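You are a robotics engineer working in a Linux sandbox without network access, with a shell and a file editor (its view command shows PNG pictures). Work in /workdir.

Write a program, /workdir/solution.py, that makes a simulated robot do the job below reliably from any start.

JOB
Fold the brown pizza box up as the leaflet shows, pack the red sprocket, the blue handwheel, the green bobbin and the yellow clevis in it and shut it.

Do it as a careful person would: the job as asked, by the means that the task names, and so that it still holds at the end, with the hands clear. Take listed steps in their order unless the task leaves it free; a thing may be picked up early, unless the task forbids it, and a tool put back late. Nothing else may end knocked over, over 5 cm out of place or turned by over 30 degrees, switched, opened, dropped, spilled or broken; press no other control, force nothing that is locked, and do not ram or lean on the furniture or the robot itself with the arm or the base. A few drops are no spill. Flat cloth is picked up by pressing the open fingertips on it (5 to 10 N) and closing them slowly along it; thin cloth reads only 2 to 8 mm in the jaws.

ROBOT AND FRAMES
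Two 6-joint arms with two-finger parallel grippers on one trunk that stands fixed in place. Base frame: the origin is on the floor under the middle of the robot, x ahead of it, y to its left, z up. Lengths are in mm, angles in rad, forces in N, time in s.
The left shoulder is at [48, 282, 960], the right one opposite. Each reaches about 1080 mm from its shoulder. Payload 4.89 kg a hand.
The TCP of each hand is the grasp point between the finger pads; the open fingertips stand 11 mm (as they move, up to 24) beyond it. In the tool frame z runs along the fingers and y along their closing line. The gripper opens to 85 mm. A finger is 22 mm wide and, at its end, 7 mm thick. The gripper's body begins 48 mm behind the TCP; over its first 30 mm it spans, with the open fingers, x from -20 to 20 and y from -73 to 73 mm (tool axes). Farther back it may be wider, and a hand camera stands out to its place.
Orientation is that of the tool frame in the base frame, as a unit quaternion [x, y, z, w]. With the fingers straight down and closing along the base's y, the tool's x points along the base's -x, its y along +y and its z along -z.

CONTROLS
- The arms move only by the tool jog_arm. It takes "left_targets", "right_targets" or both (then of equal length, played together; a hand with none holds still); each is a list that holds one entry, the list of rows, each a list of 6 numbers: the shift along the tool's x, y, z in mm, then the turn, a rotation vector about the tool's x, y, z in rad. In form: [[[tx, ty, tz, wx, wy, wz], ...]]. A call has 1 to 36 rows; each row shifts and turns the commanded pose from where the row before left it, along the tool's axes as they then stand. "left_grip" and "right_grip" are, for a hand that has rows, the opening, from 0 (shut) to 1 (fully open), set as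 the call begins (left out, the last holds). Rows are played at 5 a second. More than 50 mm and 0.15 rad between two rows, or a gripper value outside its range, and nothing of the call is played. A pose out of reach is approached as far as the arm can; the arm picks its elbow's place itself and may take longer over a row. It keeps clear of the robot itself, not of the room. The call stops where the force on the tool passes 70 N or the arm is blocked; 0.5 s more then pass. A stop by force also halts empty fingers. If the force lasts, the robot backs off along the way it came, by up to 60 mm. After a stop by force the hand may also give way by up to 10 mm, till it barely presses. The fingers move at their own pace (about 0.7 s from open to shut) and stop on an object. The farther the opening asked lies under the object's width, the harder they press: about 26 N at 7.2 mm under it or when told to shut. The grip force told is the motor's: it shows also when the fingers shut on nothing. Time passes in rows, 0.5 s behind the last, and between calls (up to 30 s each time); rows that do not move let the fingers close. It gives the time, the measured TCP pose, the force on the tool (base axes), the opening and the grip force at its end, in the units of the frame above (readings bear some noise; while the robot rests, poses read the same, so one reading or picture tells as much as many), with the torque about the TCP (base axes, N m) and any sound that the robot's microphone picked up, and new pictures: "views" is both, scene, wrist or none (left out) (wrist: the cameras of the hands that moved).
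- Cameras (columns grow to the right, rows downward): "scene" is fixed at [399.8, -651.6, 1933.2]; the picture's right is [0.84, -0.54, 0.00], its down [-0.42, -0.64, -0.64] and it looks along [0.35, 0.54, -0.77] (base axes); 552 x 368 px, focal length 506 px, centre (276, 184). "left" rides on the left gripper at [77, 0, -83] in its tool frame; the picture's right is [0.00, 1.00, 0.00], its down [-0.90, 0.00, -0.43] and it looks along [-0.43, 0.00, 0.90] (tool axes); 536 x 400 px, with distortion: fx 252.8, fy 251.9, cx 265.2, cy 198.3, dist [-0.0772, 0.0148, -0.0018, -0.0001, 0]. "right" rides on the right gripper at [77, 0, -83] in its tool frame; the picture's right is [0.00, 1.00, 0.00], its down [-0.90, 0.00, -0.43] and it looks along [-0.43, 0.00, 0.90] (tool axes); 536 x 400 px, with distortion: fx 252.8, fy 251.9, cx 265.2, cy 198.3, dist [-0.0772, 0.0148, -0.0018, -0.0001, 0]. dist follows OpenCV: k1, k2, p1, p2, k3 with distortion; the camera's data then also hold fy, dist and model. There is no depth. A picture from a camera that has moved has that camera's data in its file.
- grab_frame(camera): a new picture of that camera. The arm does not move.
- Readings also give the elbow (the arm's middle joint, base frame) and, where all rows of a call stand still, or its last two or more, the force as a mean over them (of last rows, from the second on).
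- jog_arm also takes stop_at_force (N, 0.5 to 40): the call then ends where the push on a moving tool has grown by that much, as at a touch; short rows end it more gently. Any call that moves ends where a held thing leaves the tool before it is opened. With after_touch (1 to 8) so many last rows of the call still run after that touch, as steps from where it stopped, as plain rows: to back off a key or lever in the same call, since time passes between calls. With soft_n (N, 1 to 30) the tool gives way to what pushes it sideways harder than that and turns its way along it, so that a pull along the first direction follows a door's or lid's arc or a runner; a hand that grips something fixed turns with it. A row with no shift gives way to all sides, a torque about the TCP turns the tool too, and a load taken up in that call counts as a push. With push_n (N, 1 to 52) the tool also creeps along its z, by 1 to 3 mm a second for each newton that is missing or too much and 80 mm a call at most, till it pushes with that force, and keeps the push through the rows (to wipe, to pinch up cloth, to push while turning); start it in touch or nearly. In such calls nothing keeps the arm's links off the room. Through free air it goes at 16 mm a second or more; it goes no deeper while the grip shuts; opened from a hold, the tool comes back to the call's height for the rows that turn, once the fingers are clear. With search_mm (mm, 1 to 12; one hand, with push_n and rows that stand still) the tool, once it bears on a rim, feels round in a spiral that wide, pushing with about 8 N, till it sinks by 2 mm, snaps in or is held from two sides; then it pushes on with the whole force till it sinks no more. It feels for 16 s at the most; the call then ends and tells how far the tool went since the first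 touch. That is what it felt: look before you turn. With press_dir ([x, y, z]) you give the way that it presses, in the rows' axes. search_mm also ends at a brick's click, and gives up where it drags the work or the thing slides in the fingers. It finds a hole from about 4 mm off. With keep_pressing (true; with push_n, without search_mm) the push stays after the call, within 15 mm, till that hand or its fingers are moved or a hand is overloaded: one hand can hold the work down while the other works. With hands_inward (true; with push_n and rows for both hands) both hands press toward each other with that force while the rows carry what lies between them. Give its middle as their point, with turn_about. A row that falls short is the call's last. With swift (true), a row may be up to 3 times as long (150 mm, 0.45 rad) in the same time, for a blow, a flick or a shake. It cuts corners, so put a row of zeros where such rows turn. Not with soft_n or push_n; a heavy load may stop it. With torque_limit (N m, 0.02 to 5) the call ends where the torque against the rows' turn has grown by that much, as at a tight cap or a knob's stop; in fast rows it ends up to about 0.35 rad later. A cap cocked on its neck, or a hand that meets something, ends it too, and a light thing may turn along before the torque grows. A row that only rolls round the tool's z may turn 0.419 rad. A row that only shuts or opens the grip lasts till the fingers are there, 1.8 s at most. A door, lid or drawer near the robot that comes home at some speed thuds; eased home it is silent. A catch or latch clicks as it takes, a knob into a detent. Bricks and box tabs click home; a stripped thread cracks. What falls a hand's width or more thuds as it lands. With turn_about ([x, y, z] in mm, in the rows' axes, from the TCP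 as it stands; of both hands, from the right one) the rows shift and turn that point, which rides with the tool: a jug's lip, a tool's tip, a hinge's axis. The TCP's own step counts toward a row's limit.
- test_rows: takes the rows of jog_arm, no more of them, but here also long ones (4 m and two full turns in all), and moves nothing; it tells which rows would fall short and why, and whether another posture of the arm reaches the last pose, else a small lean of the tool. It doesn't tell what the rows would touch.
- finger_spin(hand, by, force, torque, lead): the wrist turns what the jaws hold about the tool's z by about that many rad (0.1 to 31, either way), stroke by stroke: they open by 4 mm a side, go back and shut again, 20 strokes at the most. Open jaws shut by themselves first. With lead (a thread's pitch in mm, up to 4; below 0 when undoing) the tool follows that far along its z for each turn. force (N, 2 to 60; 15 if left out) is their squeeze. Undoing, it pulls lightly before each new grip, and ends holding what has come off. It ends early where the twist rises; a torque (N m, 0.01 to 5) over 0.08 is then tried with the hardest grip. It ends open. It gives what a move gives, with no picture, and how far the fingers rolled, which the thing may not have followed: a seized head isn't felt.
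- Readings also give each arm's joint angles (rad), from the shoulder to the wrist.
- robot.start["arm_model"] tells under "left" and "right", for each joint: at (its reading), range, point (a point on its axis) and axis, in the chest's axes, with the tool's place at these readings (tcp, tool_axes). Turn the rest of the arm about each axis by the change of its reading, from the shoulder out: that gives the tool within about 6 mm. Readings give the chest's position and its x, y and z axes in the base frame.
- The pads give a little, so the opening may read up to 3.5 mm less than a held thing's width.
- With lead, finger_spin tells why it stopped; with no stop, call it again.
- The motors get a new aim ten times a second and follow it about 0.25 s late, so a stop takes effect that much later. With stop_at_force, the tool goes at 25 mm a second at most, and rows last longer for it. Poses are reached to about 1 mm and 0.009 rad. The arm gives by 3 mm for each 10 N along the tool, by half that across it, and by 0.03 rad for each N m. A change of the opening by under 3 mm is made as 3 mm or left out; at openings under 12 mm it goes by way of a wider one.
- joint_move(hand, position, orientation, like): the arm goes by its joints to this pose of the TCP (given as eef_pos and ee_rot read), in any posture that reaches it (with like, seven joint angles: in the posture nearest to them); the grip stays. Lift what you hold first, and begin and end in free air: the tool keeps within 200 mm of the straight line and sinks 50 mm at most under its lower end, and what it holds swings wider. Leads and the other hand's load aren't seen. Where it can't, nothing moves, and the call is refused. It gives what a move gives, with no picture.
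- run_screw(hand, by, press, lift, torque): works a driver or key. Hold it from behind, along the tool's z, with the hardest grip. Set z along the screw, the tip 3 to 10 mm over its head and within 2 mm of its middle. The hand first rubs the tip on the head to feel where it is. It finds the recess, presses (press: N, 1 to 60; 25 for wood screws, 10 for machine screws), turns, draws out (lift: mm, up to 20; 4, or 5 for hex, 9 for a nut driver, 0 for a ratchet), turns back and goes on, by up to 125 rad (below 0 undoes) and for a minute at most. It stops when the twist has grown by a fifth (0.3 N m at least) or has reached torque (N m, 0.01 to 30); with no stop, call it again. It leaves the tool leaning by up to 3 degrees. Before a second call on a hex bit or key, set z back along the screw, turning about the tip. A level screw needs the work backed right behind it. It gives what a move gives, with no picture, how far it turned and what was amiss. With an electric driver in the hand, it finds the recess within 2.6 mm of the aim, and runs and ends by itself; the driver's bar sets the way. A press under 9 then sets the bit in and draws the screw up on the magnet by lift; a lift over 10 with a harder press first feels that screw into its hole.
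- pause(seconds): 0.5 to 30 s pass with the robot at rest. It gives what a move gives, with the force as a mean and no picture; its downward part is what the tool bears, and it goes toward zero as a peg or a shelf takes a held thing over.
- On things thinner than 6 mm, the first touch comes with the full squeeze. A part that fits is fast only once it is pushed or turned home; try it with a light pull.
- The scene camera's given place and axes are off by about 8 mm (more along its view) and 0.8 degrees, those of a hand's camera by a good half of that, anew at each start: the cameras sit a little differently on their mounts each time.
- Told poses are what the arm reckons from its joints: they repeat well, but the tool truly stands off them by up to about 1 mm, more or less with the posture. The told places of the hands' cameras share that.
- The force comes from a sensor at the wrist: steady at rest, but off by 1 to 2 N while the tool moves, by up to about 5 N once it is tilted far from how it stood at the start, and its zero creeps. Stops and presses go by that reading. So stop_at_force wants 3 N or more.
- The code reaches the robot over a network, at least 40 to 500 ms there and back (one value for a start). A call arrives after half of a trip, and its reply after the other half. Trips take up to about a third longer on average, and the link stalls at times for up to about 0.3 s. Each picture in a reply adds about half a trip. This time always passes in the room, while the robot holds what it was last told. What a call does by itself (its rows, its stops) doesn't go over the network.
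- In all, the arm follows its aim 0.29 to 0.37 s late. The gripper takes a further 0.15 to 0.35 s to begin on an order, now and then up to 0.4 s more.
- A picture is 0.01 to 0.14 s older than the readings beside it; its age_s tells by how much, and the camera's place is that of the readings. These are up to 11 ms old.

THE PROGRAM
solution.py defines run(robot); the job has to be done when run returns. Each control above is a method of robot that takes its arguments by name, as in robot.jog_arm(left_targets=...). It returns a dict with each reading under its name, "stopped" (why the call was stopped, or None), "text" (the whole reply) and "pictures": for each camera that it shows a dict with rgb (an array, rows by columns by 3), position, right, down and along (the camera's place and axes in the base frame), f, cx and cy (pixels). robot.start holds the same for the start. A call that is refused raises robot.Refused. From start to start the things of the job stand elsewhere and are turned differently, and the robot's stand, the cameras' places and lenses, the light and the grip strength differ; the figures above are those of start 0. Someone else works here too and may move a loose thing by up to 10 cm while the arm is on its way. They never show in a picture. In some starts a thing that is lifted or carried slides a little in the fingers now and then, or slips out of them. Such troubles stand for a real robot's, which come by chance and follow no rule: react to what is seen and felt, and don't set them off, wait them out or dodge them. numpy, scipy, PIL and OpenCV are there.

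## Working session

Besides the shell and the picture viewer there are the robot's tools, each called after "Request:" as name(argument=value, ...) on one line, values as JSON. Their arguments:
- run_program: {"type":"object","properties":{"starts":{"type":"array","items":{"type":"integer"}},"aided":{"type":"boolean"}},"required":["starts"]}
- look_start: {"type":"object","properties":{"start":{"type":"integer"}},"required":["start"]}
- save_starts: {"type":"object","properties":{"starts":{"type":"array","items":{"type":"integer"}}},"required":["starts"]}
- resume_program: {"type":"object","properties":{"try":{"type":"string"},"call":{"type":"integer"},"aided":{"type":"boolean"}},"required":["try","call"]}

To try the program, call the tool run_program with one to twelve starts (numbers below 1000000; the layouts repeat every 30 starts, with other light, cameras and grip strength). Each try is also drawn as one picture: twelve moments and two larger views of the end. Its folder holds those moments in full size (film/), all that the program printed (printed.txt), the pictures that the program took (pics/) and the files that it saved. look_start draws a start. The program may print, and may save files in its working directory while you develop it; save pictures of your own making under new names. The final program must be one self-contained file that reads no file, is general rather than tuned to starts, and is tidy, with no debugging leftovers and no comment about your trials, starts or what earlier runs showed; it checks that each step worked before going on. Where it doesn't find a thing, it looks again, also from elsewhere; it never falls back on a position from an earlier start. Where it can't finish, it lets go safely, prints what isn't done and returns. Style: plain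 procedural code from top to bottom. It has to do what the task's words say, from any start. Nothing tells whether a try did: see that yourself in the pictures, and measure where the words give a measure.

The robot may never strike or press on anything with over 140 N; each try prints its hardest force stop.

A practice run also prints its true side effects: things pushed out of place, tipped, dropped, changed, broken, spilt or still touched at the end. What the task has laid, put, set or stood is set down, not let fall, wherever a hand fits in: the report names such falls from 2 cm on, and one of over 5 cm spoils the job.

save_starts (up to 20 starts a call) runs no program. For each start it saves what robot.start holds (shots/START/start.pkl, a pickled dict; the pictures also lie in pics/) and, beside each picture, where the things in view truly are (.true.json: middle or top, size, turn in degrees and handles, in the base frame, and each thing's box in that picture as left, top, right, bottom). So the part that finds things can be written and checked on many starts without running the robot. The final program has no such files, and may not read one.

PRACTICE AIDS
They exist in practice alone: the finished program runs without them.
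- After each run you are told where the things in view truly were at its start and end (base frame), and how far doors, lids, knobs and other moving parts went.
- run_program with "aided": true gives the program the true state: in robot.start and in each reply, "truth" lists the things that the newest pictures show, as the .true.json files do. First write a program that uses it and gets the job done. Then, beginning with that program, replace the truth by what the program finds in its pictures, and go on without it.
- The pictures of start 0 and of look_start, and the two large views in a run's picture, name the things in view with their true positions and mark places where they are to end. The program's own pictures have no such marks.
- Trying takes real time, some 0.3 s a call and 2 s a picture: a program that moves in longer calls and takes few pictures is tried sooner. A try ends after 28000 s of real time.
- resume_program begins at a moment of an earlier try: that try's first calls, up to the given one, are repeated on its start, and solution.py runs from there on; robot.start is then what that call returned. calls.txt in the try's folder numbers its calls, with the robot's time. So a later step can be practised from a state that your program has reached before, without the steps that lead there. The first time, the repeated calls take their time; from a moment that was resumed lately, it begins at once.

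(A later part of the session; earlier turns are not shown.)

View /tmp/a.png

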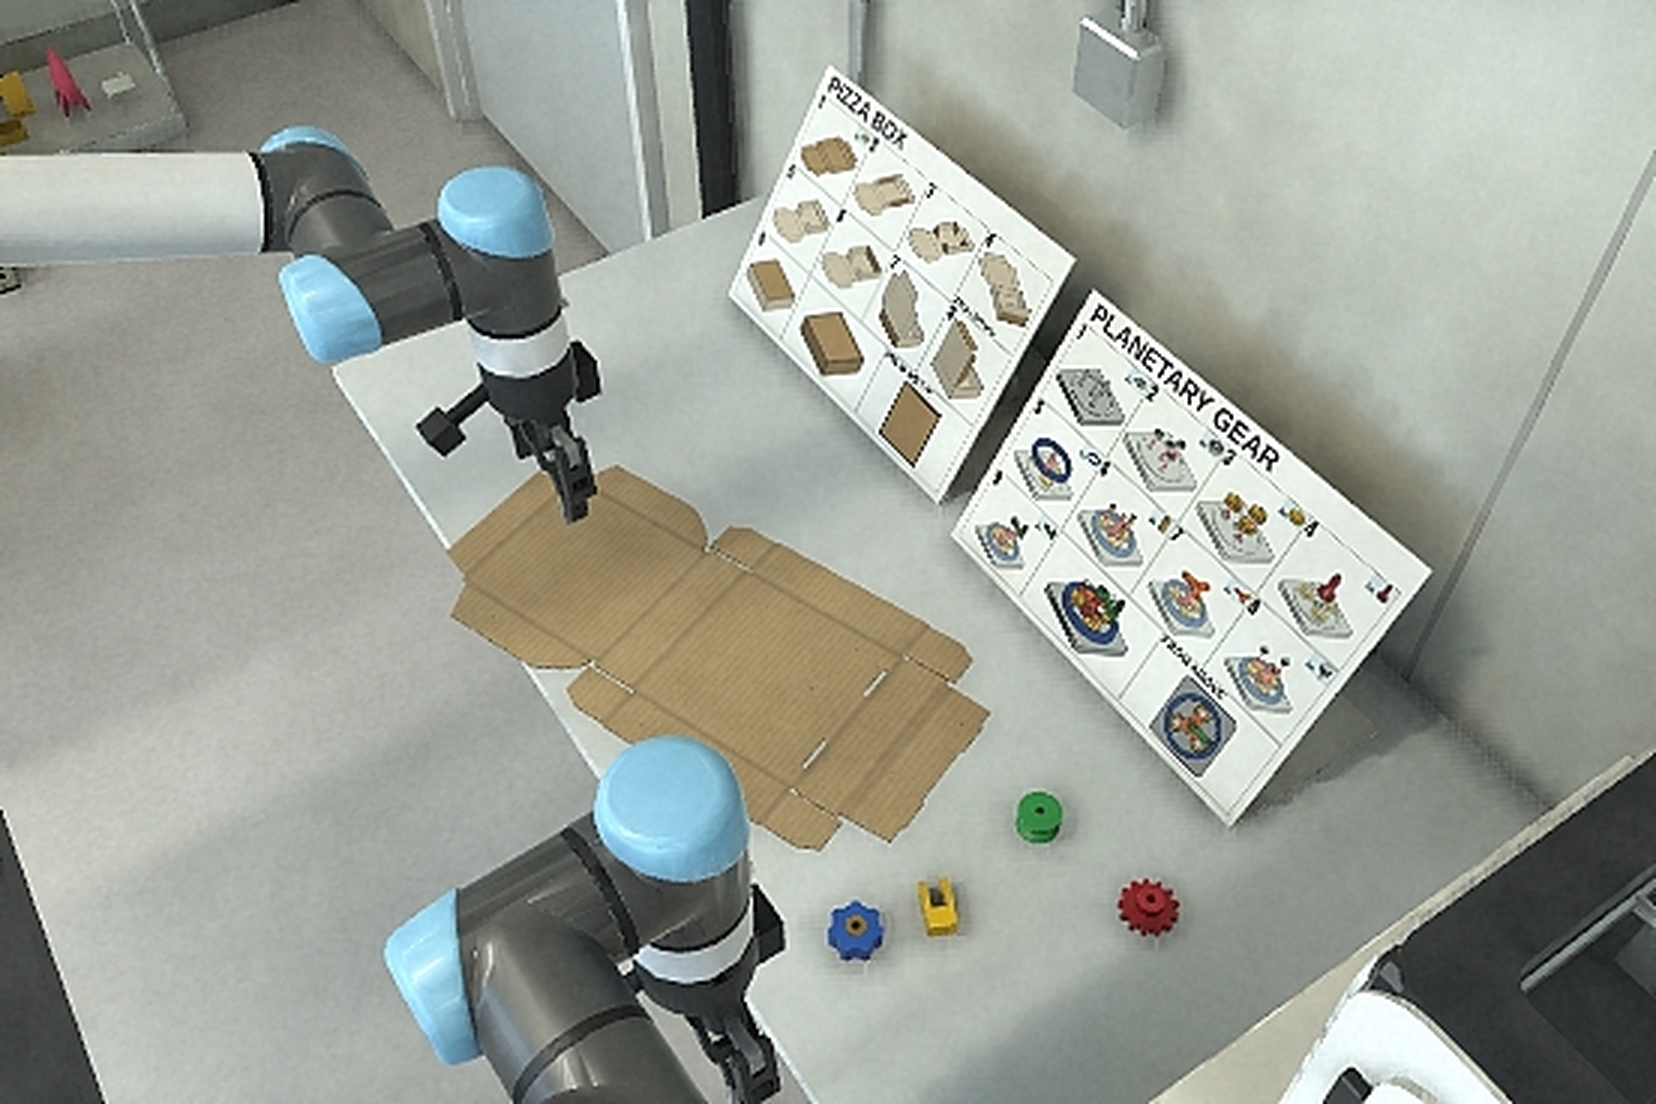

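View /tmp/m0.png

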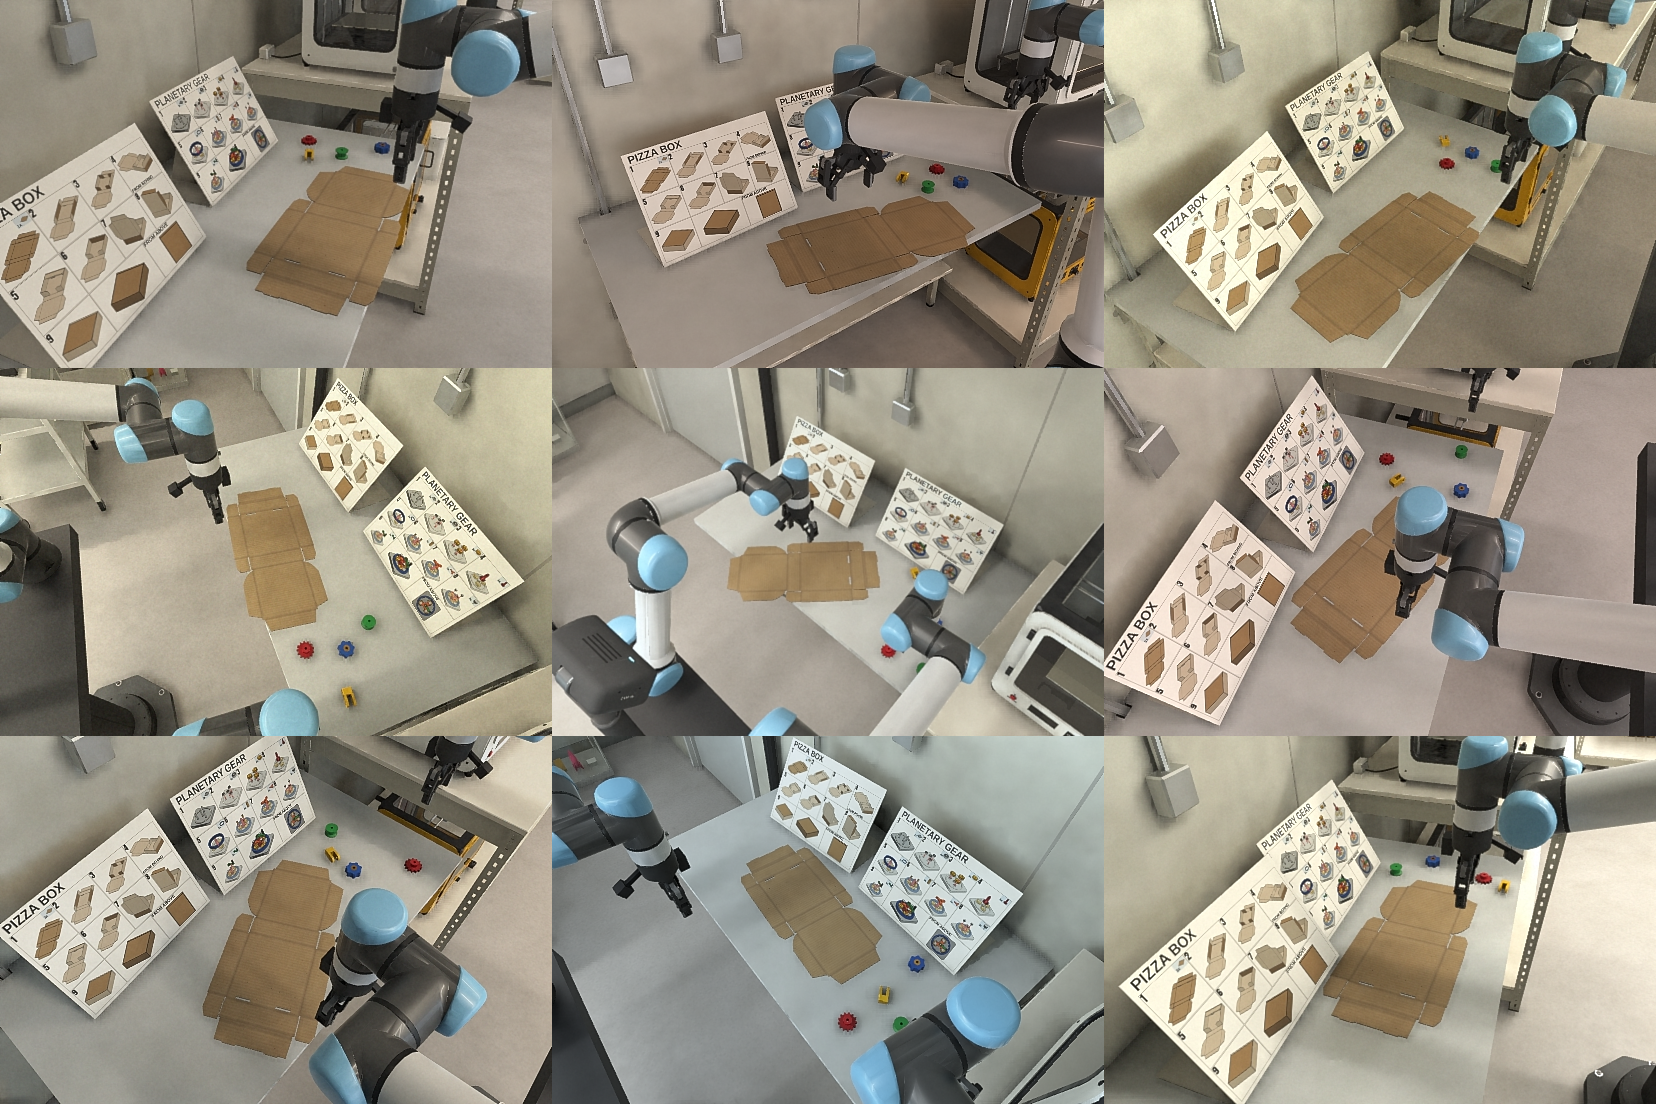

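```bash
cd /workdir; cat > /workdir/t_list.py <<'E'
import json,pickle,numpy as np
names={}
for s in range(30):
    T={}
    for c in ['scene','left','right']:
        for t in json.load(open(f'shots/{s}/pics/000_{c}.true.json'))['things']: T[t['name']]=t
    st=pickle.load(open(f'shots/{s}/start.pkl','rb'))
    b=T['brown pizza box']
    print(s,b['centre'],b['size'],b['yaw'], [ (k[:3],v['centre'][:2]) for k,v in T.items() if 'pizza' not in k and 'size' in v], np.round(st['pictures']['scene']['position']), st['chest position'], st['left_eef_pos'],st['right_eef_pos'])
    y=np.radians(b['yaw']); R=np.array([[np.cos(y),-np.sin(y),0],[np.sin(y),np.cos(y),0],[0,0,1]])
    for k,v in T.items():
        d=names.setdefault(k,{})
        for f in ['centre','pivot','top']:
            if f in v: d.setdefault(f,[]).append(R.T@(np.array(v[f])-b['centre']))
        if 'handles' in v: d.setdefault('handles',[]).append(R.T@(np.array(v['handles'][0])-b['centre']))
        if 'axis' in v: d.setdefault('axis',[]).append(R.T@(np.array(v['axis'])))
        if 'shut_open' in v: d.setdefault('shut_open',[]).append(v['shut_open'])
        if 'size' in v: d.setdefault('size',[]).append(v['size'])
for k,d in names.items():
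    print(k,{f:(np.round(np.mean(v,0),1).tolist(),round(float(np.std(v,0).max()),1),len(v)) for f,v in d.items()})
E
python3 t_list.py
python3 -c "
from PIL import Image
W=Image.new('RGB',(1800,1100))
W.paste(Image.open('shots/2/pics/000_scene.png').crop((60,100,260,280)).resize((900,810),Image.LANCZOS),(0,0))
W.paste(Image.open('shots/1/pics/000_scene.png').crop((0,110,220,368)).resize((880,1032),Image.LANCZOS),(900,0))
W.save('/tmp/a.png')
"
```

```text
0 [828.0, 106.0, 741.0] [183.0, 193.0, 3.0] 21.0 [('red', [967.0, -289.0]), ('blu', [742.0, -170.0]), ('gre', [941.0, -170.0]), ('yel', [814.0, -189.0])] [ 400. -652. 1933.] [0.1, -0.0, 959.9] [692.6, 231.3, 989.8] [554.5, -267.7, 984.6]
1 [764.0, 226.0, 741.0] [183.0, 193.0, 3.0] 179.0 [('red', [987.0, -257.0]), ('blu', [756.0, -287.0]), ('gre', [860.0, -199.0]), ('yel', [948.0, -154.0])] [ 531. 1035. 1400.] [0.0, -0.1, 960.1] [619.0, 259.3, 991.0] [556.7, -350.4, 1050.0]
2 [750.0, 283.0, 741.0] [183.0, 193.0, 3.0] 169.0 [('red', [897.0, -191.0]), ('blu', [793.0, -195.0]), ('gre', [828.0, -88.0]), ('yel', [917.0, -58.0])] [-100.  896. 1646.] [-0.1, 0.0, 960.1] [610.5, 377.4, 1044.3] [642.4, -208.2, 1064.0]
3 [734.0, 290.0, 741.0] [183.0, 193.0, 3.0] -9.0 [('red', [804.0, -68.0]), ('blu', [759.0, -161.0]), ('gre', [659.0, -136.0]), ('yel', [870.0, -176.0])] [ 268. 1127. 1762.] [-0.1, -0.0, 960.0] [498.2, 259.1, 1078.9] [575.9, -204.9, 1041.3]
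4 [815.0, 321.0, 741.0] [183.0, 193.0, 3.0] 172.0 [('red', [768.0, -124.0]), ('blu', [879.0, -164.0]), ('gre', [979.0, -115.0]), ('yel', [827.0, -283.0])] [ 584. -380. 1748.] [-0.1, -0.0, 959.9] [637.3, 245.4, 1029.7] [623.3, -327.8, 975.5]
5 [769.0, 277.0, 741.0] [183.0, 193.0, 3.0] 45.0 [('red', [665.0, -114.0]), ('blu', [858.0, -168.0]), ('gre', [686.0, -241.0]), ('yel', [984.0, 13.0])] [ -50. -537. 2301.] [-0.1, -0.1, 959.9] [676.2, 300.0, 1024.6] [579.4, -244.6, 1074.7]
6 [853.0, 205.0, 741.0] [183.0, 193.0, 3.0] 161.0 [('red', [950.0, -266.0]), ('blu', [684.0, -207.0]), ('gre', [722.0, -370.0]), ('yel', [887.0, -184.0])] [ 626.  681. 1753.] [0.1, -0.0, 960.0] [703.4, 297.9, 976.3] [710.3, -353.4, 978.2]
7 [769.0, 187.0, 741.0] [183.0, 193.0, 3.0] -154.0 [('red', [685.0, -353.0]), ('blu', [807.0, -215.0]), ('gre', [953.0, -301.0]), ('yel', [890.0, -222.0])] [ 466.  526. 1682.] [0.2, -0.3, 960.0] [557.9, 227.8, 976.8] [708.5, -358.0, 1007.4]
8 [861.0, 324.0, 741.0] [183.0, 193.0, 3.0] 175.0 [('red', [701.0, -133.0]), ('blu', [970.0, -128.0]), ('gre', [804.0, -230.0]), ('yel', [830.0, -138.0])] [ 436. -367. 1740.] [-0.1, 0.1, 960.0] [503.2, 248.6, 1057.4] [672.2, -362.7, 1063.2]
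9 [832.0, 260.0, 741.0] [183.0, 193.0, 3.0] 178.0 [('red', [697.0, -174.0]), ('blu', [869.0, -219.0]), ('gre', [966.0, -133.0]), ('yel', [633.0, -141.0])] [ 610. 1000. 1491.] [0.0, 0.1, 960.0] [699.6, 243.0, 973.5] [589.7, -208.6, 992.3]
10 [816.0, 100.0, 741.0] [183.0, 193.0, 3.0] 180.0 [('red', [877.0, -410.0]), ('blu', [683.0, -230.0]), ('gre', [699.0, -351.0]), ('yel', [973.0, -253.0])] [ 554.  857. 1541.] [0.1, -0.0, 960.1] [576.3, 150.9, 977.3] [610.1, -395.4, 1060.0]
11 [843.0, 250.0, 741.0] [183.0, 193.0, 3.0] -12.0 [('red', [599.0, -63.0]), ('blu', [741.0, -89.0]), ('gre', [603.0, 72.0]), ('yel', [869.0, -197.0])] [ 580. 1072. 1426.] [0.3, 0.0, 960.0] [605.5, 266.7, 1031.6] [706.5, -233.0, 974.8]
12 [796.0, 249.0, 741.0] [183.0, 193.0, 3.0] -28.0 [('red', [941.0, -323.0]), ('blu', [822.0, -314.0]), ('gre', [753.0, -211.0]), ('yel', [957.0, -217.0])] [ 586.  704. 1712.] [-0.1, 0.1, 959.9] [532.7, 174.9, 1038.8] [605.8, -226.0, 1028.6]
13 [823.0, 154.0, 741.0] [183.0, 193.0, 3.0] -10.0 [('red', [663.0, -125.0]), ('blu', [796.0, -170.0]), ('gre', [939.0, -164.0]), ('yel', [795.0, -266.0])] [ 473. -704. 1866.] [0.1, -0.2, 959.9] [523.6, 200.9, 1056.8] [514.9, -221.3, 1020.7]
14 [754.0, 258.0, 741.0] [183.0, 193.0, 3.0] 179.0 [('red', [752.0, -290.0]), ('blu', [741.0, -184.0]), ('gre', [637.0, -269.0]), ('yel', [946.0, -158.0])] [ 660.  946. 1451.] [-0.0, 0.0, 960.0] [644.0, 285.4, 989.9] [727.3, -327.3, 1001.2]
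15 [757.0, 225.0, 741.0] [183.0, 193.0, 3.0] -11.0 [('red', [681.0, -155.0]), ('blu', [764.0, -78.0]), ('gre', [863.0, -169.0]), ('yel', [855.0, -65.0])] [ 225.  761. 1425.] [0.2, 0.0, 960.1] [522.5, 202.7, 991.1] [643.2, -306.6, 1047.6]
16 [774.0, 99.0, 741.0] [183.0, 193.0, 3.0] 23.0 [('red', [831.0, -237.0]), ('blu', [734.0, -294.0]), ('gre', [728.0, -365.0]), ('yel', [914.0, -193.0])] [ 681.  961. 1399.] [-0.2, -0.1, 959.9] [541.8, 142.4, 1074.1] [509.2, -328.6, 1015.5]
17 [806.0, 233.0, 741.0] [183.0, 193.0, 3.0] 165.0 [('red', [1003.0, -400.0]), ('blu', [1025.0, -158.0]), ('gre', [820.0, -320.0]), ('yel', [827.0, -404.0])] [ 602.  540. 1660.] [-0.1, -0.1, 959.9] [544.4, 132.0, 1061.2] [683.4, -330.2, 997.4]
18 [827.0, 311.0, 741.0] [183.0, 193.0, 3.0] -9.0 [('red', [687.0, -186.0]), ('blu', [776.0, -342.0]), ('gre', [825.0, -182.0]), ('yel', [794.0, -252.0])] [ 105.  907. 1849.] [-0.1, 0.2, 960.1] [694.7, 361.1, 1032.1] [526.6, -191.8, 1048.6]
19 [828.0, 152.0, 741.0] [183.0, 193.0, 3.0] -7.0 [('red', [965.0, -243.0]), ('blu', [746.0, -127.0]), ('gre', [712.0, -200.0]), ('yel', [973.0, -141.0])] [ 313.  809. 1505.] [0.0, 0.1, 959.9] [525.2, 196.0, 1015.1] [702.1, -378.3, 997.5]
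20 [812.0, 127.0, 741.0] [183.0, 193.0, 3.0] 25.0 [('red', [691.0, -219.0]), ('blu', [848.0, -276.0]), ('gre', [791.0, -374.0]), ('yel', [938.0, -279.0])] [ 516.  912. 1466.] [0.1, -0.0, 959.9] [555.1, 78.0, 1027.0] [616.2, -444.6, 1057.3]
21 [813.0, 338.0, 741.0] [183.0, 193.0, 3.0] 9.0 [('red', [657.0, -185.0]), ('blu', [714.0, -281.0]), ('gre', [760.0, -174.0]), ('yel', [805.0, -251.0])] [ 596.  936. 1581.] [-0.2, -0.1, 960.1] [605.4, 242.7, 1042.6] [571.8, -292.4, 1077.8]
22 [782.0, 210.0, 741.0] [183.0, 193.0, 3.0] -7.0 [('red', [893.0, -278.0]), ('blu', [936.0, -361.0]), ('gre', [1038.0, -207.0]), ('yel', [748.0, -296.0])] [ 492.  750. 1580.] [0.2, -0.1, 960.0] [542.2, 142.3, 1033.2] [690.1, -312.0, 1039.9]
23 [829.0, 167.0, 741.0] [183.0, 193.0, 3.0] -1.0 [('red', [845.0, -310.0]), ('blu', [809.0, -193.0]), ('gre', [914.0, -186.0]), ('yel', [1059.0, -183.0])] [ 578.  936. 1413.] [0.1, 0.0, 960.0] [684.7, 242.3, 1014.0] [528.9, -326.2, 1054.6]
24 [736.0, 334.0, 741.0] [183.0, 193.0, 3.0] -174.0 [('red', [872.0, -241.0]), ('blu', [775.0, -147.0]), ('gre', [668.0, -189.0]), ('yel', [841.0, -120.0])] [ 532. -516. 1546.] [0.0, -0.0, 960.3] [707.6, 373.3, 1018.1] [566.8, -243.3, 1004.9]
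25 [777.0, 298.0, 741.0] [183.0, 193.0, 3.0] 29.0 [('red', [630.0, -98.0]), ('blu', [871.0, -238.0]), ('gre', [740.0, -199.0]), ('yel', [873.0, -160.0])] [ 213.  866. 1411.] [-0.1, -0.2, 960.1] [680.6, 240.7, 1030.7] [525.3, -194.7, 1029.7]
26 [744.0, 269.0, 741.0] [183.0, 193.0, 3.0] 14.0 [('red', [685.0, -93.0]), ('blu', [635.0, -197.0]), ('gre', [822.0, -99.0]), ('yel', [939.0, -157.0])] [ 316. 1182. 1727.] [0.1, -0.1, 960.1] [582.5, 223.9, 980.2] [622.8, -258.1, 1073.1]
27 [754.0, 166.0, 741.0] [183.0, 193.0, 3.0] -26.0 [('red', [732.0, -98.0]), ('blu', [871.0, -208.0]), ('gre', [886.0, -132.0]), ('yel', [662.0, -178.0])] [-118.  968. 1567.] [-0.2, -0.0, 959.8] [663.6, 273.3, 1068.9] [698.2, -353.4, 1033.5]
28 [811.0, 158.0, 741.0] [183.0, 193.0, 3.0] -19.0 [('red', [711.0, -174.0]), ('blu', [831.0, -137.0]), ('gre', [941.0, -140.0]), ('yel', [637.0, -92.0])] [ 184. -437. 1628.] [-0.1, -0.1, 960.0] [676.2, 309.5, 1027.3] [667.1, -368.5, 974.4]
29 [742.0, 283.0, 741.0] [183.0, 193.0, 3.0] -162.0 [('red', [661.0, -295.0]), ('blu', [769.0, -174.0]), ('gre', [876.0, -296.0]), ('yel', [910.0, -198.0])] [ 433.  812. 1474.] [-0.1, -0.1, 959.9] [594.4, 184.9, 997.7] [566.0, -322.8, 1027.8]
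brown pizza box {'centre': ([0.0, 0.0, 0.0], 0.0, 30), 'size': ([183.0, 193.0, 3.0], 0.0, 30)}
red sprocket {'centre': ([-38.4, -23.8, 9.0], 425.0, 30), 'size': ([50.0, 50.0, 21.0], 0.0, 30)}
brown pizza box inside {'top': ([0.1, 1.7, 2.0], 0.5, 30), 'size': ([156.0, 156.0], 0.0, 30)}
blue handwheel {'centre': ([-21.7, -65.6, 10.0], 419.1, 30), 'size': ([47.0, 47.0, 22.0], 0.0, 30)}
green bobbin {'centre': ([-16.3, -22.6, 11.0], 424.2, 30), 'size': ([40.0, 38.0, 24.0], 0.0, 30)}
yellow clevis {'centre': ([-0.6, -59.7, 9.0], 417.8, 30), 'size': ([47.0, 26.0, 20.0], 0.0, 30)}
brown pizza box left back ear {'centre': ([-115.9, 120.8, 0.0], 0.8, 20), 'pivot': ([-116.8, 93.2, 0.0], 0.6, 20), 'handles': ([-106.1, 141.7, 0.0], 0.8, 20), 'axis': ([1.0, 0.0, 0.0], 0.0, 20), 'shut_open': ([90.0, 0.0], 0.0, 20)}
brown pizza box left lid wing {'centre': ([-105.9, 240.5, 0.0], 1.3, 16), 'pivot': ([-86.7, 237.4, 0.0], 1.2, 16), 'handles': ([-119.7, 251.7, 0.0], 1.4, 16), 'axis': ([-0.0, 1.0, 0.0], 0.0, 16), 'shut_open': ([90.0, 0.0], 0.0, 16)}
brown pizza box back wall {'centre': ([0.0, 121.3, 0.0], 0.8, 27), 'pivot': ([0.0, 96.6, 0.0], 0.6, 27), 'axis': ([1.0, 0.0, 0.0], 0.0, 27), 'shut_open': ([90.0, 0.0], 0.0, 27)}
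brown pizza box lid {'centre': ([0.2, 237.3, 0.0], 1.3, 13), 'pivot': ([0.1, 145.6, 0.0], 0.8, 13), 'axis': ([1.0, 0.0, 0.0], 0.0, 13), 'shut_open': ([90.0, 0.0], 0.0, 13)}
brown pizza box left side {'centre': ([-116.1, 0.1, 0.0], 0.5, 28), 'pivot': ([-91.5, -0.0, 0.0], 0.5, 28), 'axis': ([-0.0, 1.0, 0.0], 0.0, 28), 'shut_open': ([90.0, 0.0], 0.0, 28)}
brown pizza box lid flap {'centre': ([0.6, 348.7, 0.0], 1.5, 9), 'pivot': ([0.5, 328.6, 0.0], 1.2, 9), 'handles': ([0.4, 361.6, 0.0], 1.4, 9), 'axis': ([1.0, -0.0, 0.0], 0.0, 9), 'shut_open': ([90.0, 0.0], 0.0, 9)}
brown pizza box right lid wing {'centre': ([106.1, 240.6, 0.0], 0.9, 11), 'pivot': ([86.9, 237.3, 0.0], 0.9, 11), 'handles': ([119.9, 251.7, 0.0], 1.1, 11), 'axis': ([0.0, -1.0, 0.0], 0.0, 11), 'shut_open': ([90.0, 0.0], 0.0, 11)}
brown pizza box right back ear {'centre': ([115.8, 121.0, 0.0], 0.7, 16), 'pivot': ([116.6, 93.4, 0.0], 0.6, 16), 'handles': ([111.6, 141.9, 0.0], 0.7, 16), 'axis': ([1.0, 0.0, 0.0], 0.0, 16), 'shut_open': ([90.0, 0.0], 0.0, 16)}
brown pizza box right side {'centre': ([116.2, 0.0, 0.0], 0.8, 19), 'pivot': ([91.5, 0.1, 0.0], 0.7, 19), 'axis': ([0.0, -1.0, 0.0], 0.0, 19), 'shut_open': ([90.0, 0.0], 0.0, 19)}
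brown pizza box left front ear {'centre': ([-115.9, -122.4, 0.0], 0.6, 23), 'pivot': ([-116.7, -93.2, 0.0], 0.5, 23), 'handles': ([-106.1, -145.2, 0.0], 0.6, 23), 'axis': ([-1.0, -0.0, 0.0], 0.0, 23), 'shut_open': ([90.0, 0.0], 0.0, 23)}
brown pizza box right front ear {'centre': ([116.0, -122.1, 0.0], 0.7, 14), 'pivot': ([116.7, -93.1, 0.0], 0.7, 14), 'handles': ([111.7, -145.2, 0.0], 0.7, 14), 'axis': ([-1.0, -0.0, 0.0], 0.0, 14), 'shut_open': ([90.0, 0.0], 0.0, 14)}
brown pizza box front wall {'centre': ([0.0, -121.3, 0.0], 0.6, 25), 'pivot': ([-0.0, -96.4, 0.0], 0.5, 25), 'axis': ([-1.0, -0.0, 0.0], 0.0, 25), 'shut_open': ([90.0, 0.0], 0.0, 25)}
brown pizza box wall top {'centre': ([0.1, -149.1, 0.0], 0.5, 23), 'pivot': ([-0.0, -145.5, 0.0], 0.7, 23), 'axis': ([-1.0, -0.0, 0.0], 0.0, 23), 'shut_open': ([90.0, 0.0], 0.0, 23)}
brown pizza box inner wall {'centre': ([0.1, -176.4, 0.0], 0.8, 20), 'pivot': ([-0.1, -152.2, 0.0], 0.7, 20), 'handles': ([0.1, -192.5, 0.0], 0.7, 20), 'axis': ([-1.0, -0.0, 0.0], 0.0, 20), 'shut_open': ([90.0, 0.0], 0.0, 20)}
far box printer door {'centre': ([10.2, -352.0, 417.0], 816.7, 4), 'pivot': ([4.2, -262.5, 169.0], 649.9, 4), 'handles': ([2.0, -431.2, 419.0], 964.8, 4), 'axis': ([0.0, 0.0, -1.0], 0.0, 4), 'shut_open': ([0.0, 110.0], 0.0, 4)}
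```

View /tmp/a.png

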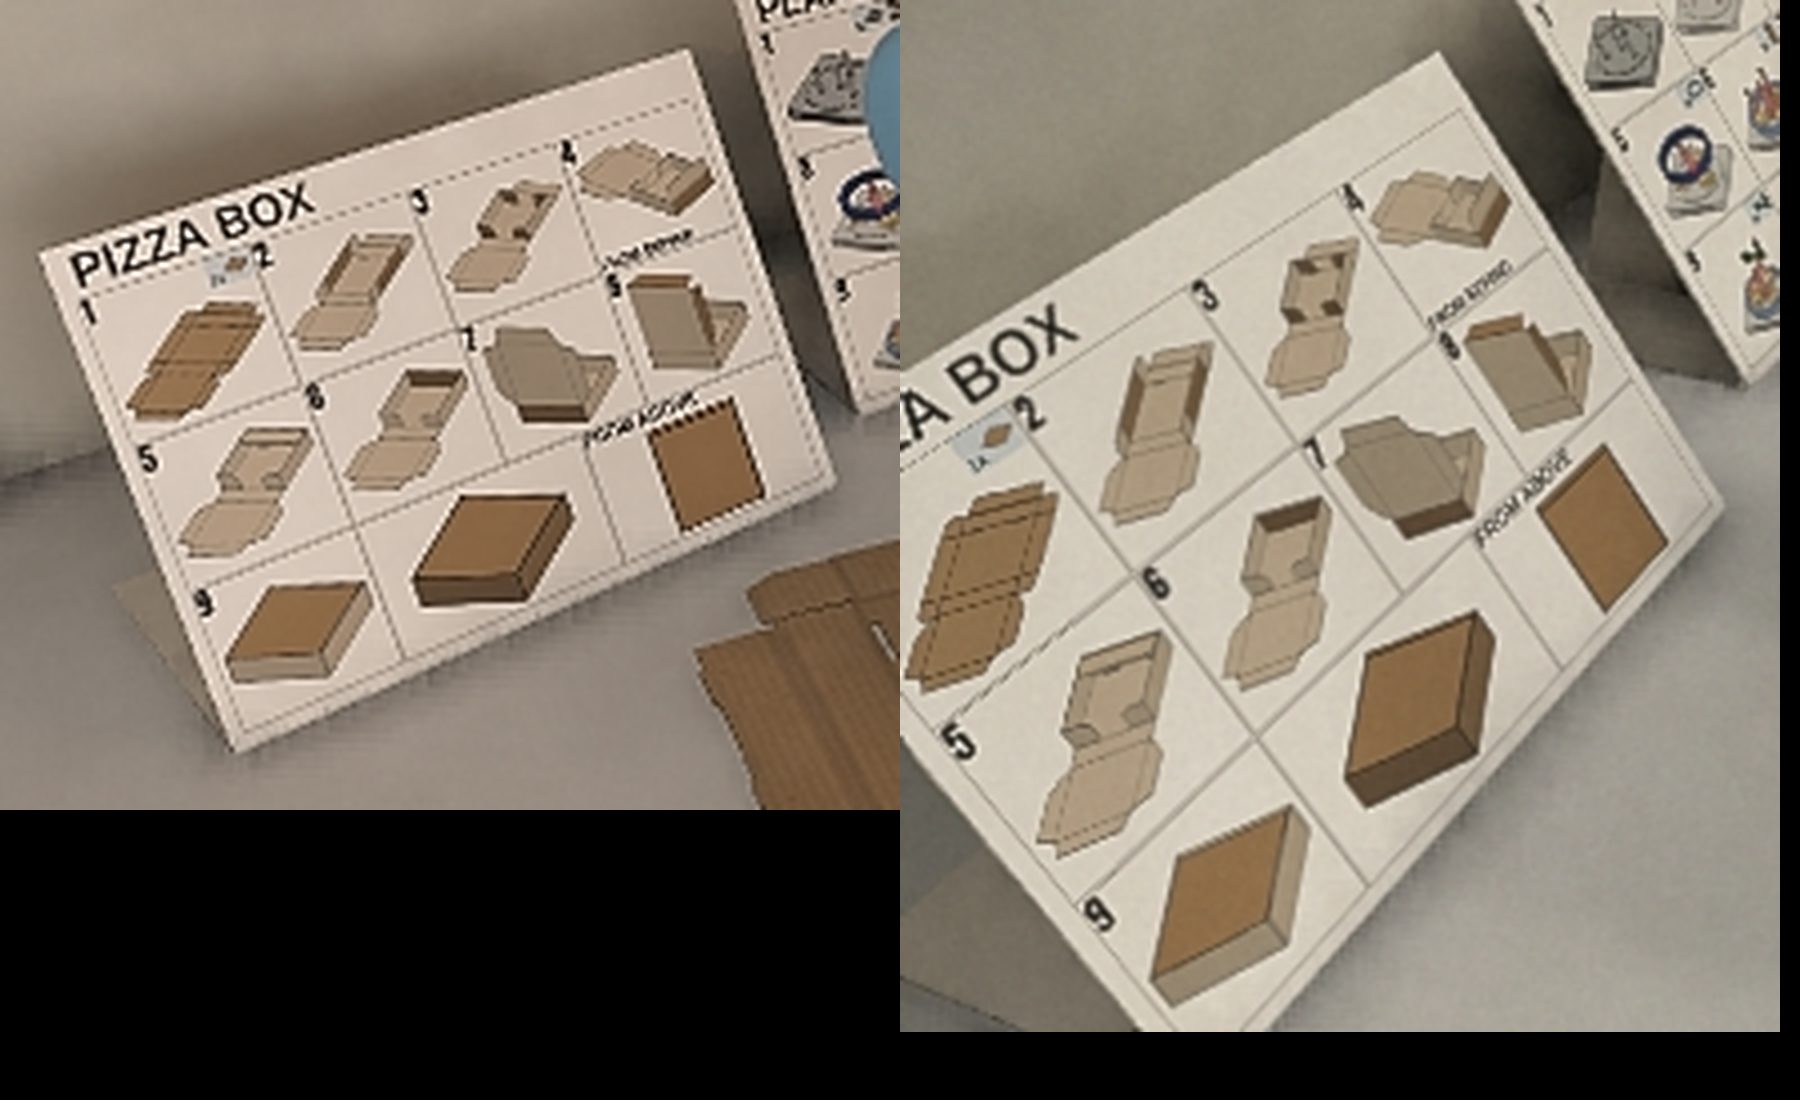

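```bash
mkdir -p /workdir/dev; cd /workdir/dev; cat > lib0.py <<'E'
import numpy as np, cv2, pickle
from scipy.spatial.transform import Rotation as Rot
np.set_printoptions(precision=1,suppress=True,linewidth=200)
S={}
def unit(v):
    v=np.array(v,float); return v/np.linalg.norm(v)
def frame(z,x):
    z=unit(z); x=np.array(x,float); x=unit(x-z*(x@z)); return np.column_stack([x,np.cross(z,x),z])
def rot(axis,deg): return Rot.from_rotvec(unit(axis)*np.radians(deg)).as_matrix()
def init(robot):
    S['robot']=robot; S['r']=robot.start; S['truth']={}; S['n']=0
    note(robot.start)
def note(r):
    S['r']=r
    for t in (r.get('truth') or []): S['truth'][t['name'].replace('brown pizza box ','')]=t
    return r
def pose(h):
    r=S['r']; return np.array(r[h+'_eef_pos'],float),Rot.from_quat(r[h+'_ee_rot']).as_matrix()
def rows_for(start,ways,n_each):
    p,R=start; rows=[]
    for (q,Q),n in zip(ways,n_each):
        w=Rot.from_matrix(R.T@Q).as_rotvec()/n; d=(np.array(q,float)-p)/n
        for i in range(n):
            rows.append([float(v) for v in np.r_[R.T@d,w]]); R=R@Rot.from_rotvec(w).as_matrix(); p=p+d
    return rows
def move(step=40,turn=0.14,grip={},hold=0,**kw):
    ways={h:kw.pop(h) for h in ('left','right') if h in kw}
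    ways={h:(w if isinstance(w,list) else [w]) for h,w in ways.items()}
    m=max(len(w) for w in ways.values())
    n=np.ones(m,int)
    for h,w in ways.items():
        w+= [w[-1]]*(m-len(w))
        p,R=pose(h)
        for i,(q,Q) in enumerate(w):
            n[i]=max(n[i],np.ceil(np.linalg.norm(np.array(q)-p)/step),np.ceil(Rot.from_matrix(R.T@Q).magnitude()/turn)); p,R=np.array(q),Q
    rows={h:rows_for(pose(h),w,n)+[[0.]*6]*hold for h,w in ways.items()}
    N=n.sum()+hold; views=kw.pop('views',None)
    for i in range(0,N,36):
        a={h+'_targets':[r[i:i+36]] for h,r in rows.items()}
        for h,g in grip.items(): a[h+'_grip']=float(g)
        if views and i+36>=N: a['views']=views
        r=note(S['robot'].jog_arm(**a,**kw))
        if r['stopped']: print('STOP',r['stopped']); break
    return r
def show(tag,hs=('left','right')):
    r=S['r']; print(tag,'t=%.1f'%r['time_s'],*[f"{h[0]}: p{np.array(r[h+'_eef_pos'])} F{np.array(r[h+'_force'])} w{r[h+'_grip_width']}" for h in hs])
def snap(cam,name):
    r=S['robot'].grab_frame(camera=cam)
    for t in (r.get('truth') or []): S['truth'][t['name'].replace('brown pizza box ','')]=t
    p=r['pictures'][cam]; pickle.dump(p,open(name+'.pkl','wb')); cv2.imwrite(name+'.png',p['rgb'][:,:,::-1]); return p
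def angles():
    print('  ang',{k:t['now'] for k,t in S['truth'].items() if 'now' in t}, S['truth']['brown pizza box']['centre'],S['truth']['brown pizza box']['yaw'],S['truth']['brown pizza box']['tilt'])
def campose(cam_pos,along,down):
    z=unit(along); d=np.array(down,float); d=unit(d-z*(d@z)); C=np.column_stack([np.cross(d,z),d,z])
    Ct=np.column_stack([[0,1,0],unit([-0.903,0,-0.4297]),unit([-0.4297,0,0.903])])
    R=C@Ct.T
    return np.array(cam_pos,float)-R@np.array([77,0,-83.]),R
E
cat > e1.py <<'E'
def run(robot):
    init(robot)
    print(robot.start.keys())
    b=S['truth']['brown pizza box']; y=np.radians(b['yaw']); B=rot([0,0,1],b['yaw']); c=np.array(b['centre'])
    r=move(left=campose([900,420,1020],[1,0,-0.55],[0,0,-1])); show('a'); print(r['text']); print(r.keys())
    snap('left','leaf')
    for i,yy in enumerate([-110,60,240]):
        move(left=campose(c+B@[0,yy,230],[0,0,-1],B@[1,0,0])); show('b'); snap('left','top%d'%i)
    move(left=campose(c+B@[-40,80,420],[0,0,-1],B@[1,0,0])); show('b'); snap('left','top3')
    D=frame([0,0,-1],[-1,0,0])
    move(left=([650,60,950],D),right=campose([650,-150,990],[0,1,-0.1],[0,0,-1]),grip={'left':1}); show('c'); snap('right','g0')
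    move(left=([650,60,950],frame([0,0,-1],[0,1,0]))); show('c'); snap('right','g1')
    move(left=pose('left'),grip={'left':0},hold=4); show('c'); snap('right','g2'); snap('left','g2l')
    move(left=([650,60,950],D)); show('c'); snap('right','g3')
    r=robot.grab_frame(camera='scene'); print(r.keys(), r['text'])
E
cat lib0.py e1.py > ../solution.py
```

```text
(no output)
```

Request:
run_program(starts=[0], aided=true)

```text
start 0: the program ran to its end; ended at 32 s after 20 calls; force stops 0; side effects: none; picture: runs/003_start0/film.png
truly, at the start (base frame, mm): brown pizza box middle [828.0, 106.0, 741.0], turned 21.0 degrees; red sprocket middle [967.0, -289.0, 750.0], turned 73.0 degrees; brown pizza box inside top [828.0, 107.0, 743.0], turned 21.0 degrees; blue handwheel middle [742.0, -170.0, 751.0], turned 142.0 degrees; green bobbin middle [941.0, -170.0, 752.0], turned -124.0 degrees; yellow clevis middle [814.0, -189.0, 750.0], turned 65.0 degrees; brown pizza box left back ear middle [677.0, 177.0, 741.0], turned to 0.0 degrees (shut 90.0, open 0.0); brown pizza box left lid wing middle [643.0, 292.0, 741.0], turned to 0.0 degrees (shut 90.0, open 0.0); brown pizza box back wall middle [785.0, 219.0, 741.0], turned to -0.0 degrees (shut 90.0, open 0.0); brown pizza box lid middle [743.0, 327.0, 741.0], turned to 0.0 degrees (shut 90.0, open 0.0); brown pizza box left side middle [720.0, 64.0, 741.0], turned to 0.0 degrees (shut 90.0, open 0.0); brown pizza box lid flap middle [703.0, 431.0, 741.0], turned to 0.0 degrees (shut 90.0, open 0.0); brown pizza box right lid wing middle [841.0, 368.0, 741.0], turned to 0.0 degrees (shut 90.0, open 0.0); brown pizza box right back ear middle [893.0, 260.0, 741.0], turned to 0.0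 degrees (shut 90.0, open 0.0); brown pizza box right side middle [937.0, 147.0, 741.0], turned to 0.0 degrees (shut 90.0, open 0.0); brown pizza box left front ear middle [764.0, -50.0, 741.0], turned to -0.0 degrees (shut 90.0, open 0.0)
truly, at the end (base frame, mm): brown pizza box middle [828.0, 106.0, 741.0], turned 21.0 degrees; red sprocket middle [967.0, -289.0, 750.0], turned 73.0 degrees; brown pizza box inside top [828.0, 107.0, 743.0], turned 21.0 degrees; blue handwheel middle [742.0, -170.0, 751.0], turned 142.0 degrees; green bobbin middle [941.0, -170.0, 752.0], turned -124.0 degrees; yellow clevis middle [814.0, -189.0, 750.0], turned 65.0 degrees; brown pizza box left side middle [720.0, 64.0, 741.0], turned to 0.0 degrees (shut 90.0, open 0.0); brown pizza box left back ear middle [677.0, 177.0, 741.0], turned to 0.0 degrees (shut 90.0, open 0.0); brown pizza box left front ear middle [764.0, -50.0, 741.0], turned to -0.0 degrees (shut 90.0, open 0.0); brown pizza box back wall middle [785.0, 219.0, 741.0], turned to -0.0 degrees (shut 90.0, open 0.0); brown pizza box front wall middle [872.0, -8.0, 741.0], turned to -0.0 degrees (shut 90.0, open 0.0); brown pizza box left lid wing middle [643.0, 292.0, 741.0], turned to 0.0 degrees (shut 90.0, open 0.0); brown pizza box wall top middle [882.0, -34.0, 741.0], turned to -0.0 degrees (shut 90.0, open 0.0); brown pizza box inner wall middle [891.0, -59.0, 741.0], turned to 0.0 degrees (shut 90.0, open 0.0); brown pizza box lid middle [743.0, 327.0, 741.0], turned to 0.0 degrees (shut 90.0, open 0.0); brown pizza box right side middle [937.0, 147.0, 741.0], turned to 0.0 degrees (shut 90.0, open 0.0)
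truly, parts that move: brown pizza box left back ear turns from 90 (shut) to 0 (open) degrees: 0 at the start, 0 to 0 on the way, 0 at the end; brown pizza box left lid wing turns from 90 (shut) to 0 (open) degrees: 0 at the start, 0 to 0 on the way, 0 at the end; brown pizza box back wall turns from 90 (shut) to 0 (open) degrees: -0 at the start, -0 to -0 on the way, -0 at the end; brown pizza box lid turns from 90 (shut) to 0 (open) degrees: 0 at the start, 0 to 0 on the way, 0 at the end; brown pizza box left side turns from 90 (shut) to 0 (open) degrees: 0 at the start, 0 to 0 on the way, 0 at the end; brown pizza box lid flap turns from 90 (shut) to 0 (open) degrees: 0 at the start, 0 to 0 on the way, 0 at the end; brown pizza box right lid wing turns from 90 (shut) to 0 (open) degrees: 0 at the start, 0 to 0 on the way, 0 at the end; brown pizza box right back ear turns from 90 (shut) to 0 (open) degrees: 0 at the start, 0 to 0 on the way, 0 at the end
8 0.4 1.7] w85.1 r: p[ 554.4 -267.9  984.6] F[-0.3  0.1  0.3] w85.1
time_s: 5.4
left_eef_pos: [972.0, 415.9, 939.6]
left_ee_rot: [0.729, -0.043, 0.683, -0.006]
left_force: [3.8, 0.4, 1.7]
left_wrist_torque: [-0.06, 0.18, -0.06]
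left_grip_width: 85.1
left_finger_force: 0.0
left_joint angles: [-0.213, 1.126, 0.0, 1.265, 3.894, 1.309, 3.056]
left_elbow: [436.0, 494.1, 1143.0]
left hand out of reach, approached as far as the arm can: row 23 (row 23: joint 6 at its end (1 is at the shoulder); short by 7.0 mm and 0.087 rad)
right_eef_pos: [554.4, -267.9, 984.6]
right_ee_rot: [0.0, 1.0, 0.0, 0.0]
right_force: [-0.3, 0.1, 0.3]
right_wrist_torque: [-0.02, -0.04, -0.01]
right_grip_width: 85.1
right_finger_force: 0.1
right_joint angles: [0.037, 0.094, 0.0, 1.887, 1.983, 1.571, 0.035]
right_elbow: [100.1, -412.0, 1382.9]
left joints allow a turn about the tool's z of: [6.109, 0.0]
chest position: [0.1, -0.0, 959.9]
chest axes: [[1.0, -0.0001, 0.0], [0.0001, 1.0, 0.0], [0.0, 0.0, 1.0]]
dict_keys(['stopped', 'text', 'time_s', 'left_eef_pos', 'left_ee_rot', 'left_force', 'left_wrist_torque', 'left_grip_width', 'left_finger_force', 'left_joint angles', 'left_elbow', 'left hand out of reach, approached as far as the arm can', 'right_eef_pos', 'right_ee_rot', 'right_force', 'right_wrist_torque', 'right_grip_width', 'right_finger_force', 'right_joint angles', 'right_elbow', "left joints allow a turn about the tool's z of", 'chest position', 'chest axes', 'truth', 'pictures'])
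b t=10.6 l: p[912.3  96.5 878.8] F[ 0.4 -1.   0.7] w85.1 r: p[ 554.5 -267.7  984.6] F[0.2 0.3 0. ] w85.1
b t=12.2 l: p[837.6 174.1 863.1] F[-1.3 -0.7 -1.5] w85.1 r: p[ 554.4 -267.7  984.7] F[ 0.3  0.3 -0.2] w85.1
b t=15.1 l: p[774.8 341.  863.7] F[-1.3 -1.  -1.2] w85.1 r: p[ 554.4 -267.8  984.7] F[-0.1  0.2 -0.3] w85.1
b t=17.5 l: p[ 791.1  194.  1034.2] F[-1.5 -0.9 -1.1] w85.1 r: p[ 554.3 -267.9  984.6] F[ 0.1  0.3 -0.4] w85.1
STOP stopped in row 17 (right hand): the arm was blocked; the commanded pose is now the measured one
c t=21.6 l: p[661.6  71.7 955.2] F[ 0.   0.4 -0.9] w85.1 r: p[638.9 -63.1 952. ] F[-0.4 -0.7 -2. ] w85.1
c t=24.9 l: p[650.4  60.  951.5] F[ 0.   0.2 -0.3] w85.1 r: p[638.3 -63.8 953. ] F[-0.9 -0.8 -2.4] w85.1
c t=27.9 l: p[650.4  59.9 951.6] F[ 0.3  0.3 -0.4] w0.0 r: p[638.3 -63.8 953. ] F[-1.1 -1.  -1.9] w85.1
c t=31.3 l: p[650.2  59.8 950.5] F[ 0.3  0.2 -0.2] w0.0 r: p[638.3 -63.7 953. ] F[-0.9 -0.8 -2.2] w85.1
dict_keys(['stopped', 'text', 'taken', 'truth', 'pictures']) taken
```

```bash
cd /workdir; ls runs/003_start0 runs/003_start0/*/ | head -80; cat runs/003_start0/calls.txt | cut -c1-200| head -8; cat > dev/mont.py <<'E'
import sys
from PIL import Image, ImageDraw
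# usage: mont.py out cols scale files...
out,cols,sc=sys.argv[1],int(sys.argv[2]),float(sys.argv[3]); fs=sys.argv[4:]
ims=[Image.open(f).convert('RGB') for f in fs]
w=int(max(i.width for i in ims)*sc); h=int(max(i.height for i in ims)*sc)
W=Image.new('RGB',(w*cols,h*((len(ims)+cols-1)//cols)))
for k,i in enumerate(ims):
    i=i.resize((int(i.width*sc),int(i.height*sc)),Image.LANCZOS); ImageDraw.Draw(i).text((3,3),fs[k].split('/')[-1],fill=(255,0,0)); W.paste(i,(w*(k%cols),h*(k//cols)))
W.save(out)
E
cd runs/003_start0; python3 ../../dev/mont.py /tmp/a.png 3 1 leaf.png top?.png g?.png; python3 ../../dev/mont.py /tmp/b.png 1 2.5 leaf.png
```

```text
runs/003_start0:
calls.txt
film
film.png
g0.pkl
g0.png
g1.pkl
g1.png
g2.pkl
g2.png
g2l.pkl
g2l.png
g3.pkl
g3.png
leaf.pkl
leaf.png
pics
printed.txt
solution.py
top0.pkl
top0.png
top1.pkl
top1.png
top2.pkl
top2.png
top3.pkl
top3.png

runs/003_start0/film/:
00_0s.png
01_5s.png
02_5s.png
03_11s.png
04_17s.png
05_17s.png
06_25s.png
07_25s.png
08_31s.png
09_32s.png
10_32s.png
11_32s.png

runs/003_start0/pics/:
000_left.json
000_left.png
000_right.json
000_right.png
000_scene.json
000_scene.png
003_left.json
003_left.png
006_left.json
006_left.png
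008_left.json
008_left.png
010_left.json
010_left.png
013_left.json
013_left.png
015_right.json
015_right.png
018_right.json
018_right.png
020_right.json
020_right.png
021_left.json
021_left.png
024_right.json
024_right.png
025_scene.json
025_scene.png
1 5.4 s jog_arm
2 5.4 s grab_frame
3 10.6 s jog_arm
4 10.7 s grab_frame
5 12.2 s jog_arm
6 12.3 s grab_frame
7 15.1 s jog_arm
8 15.1 s grab_frame
```

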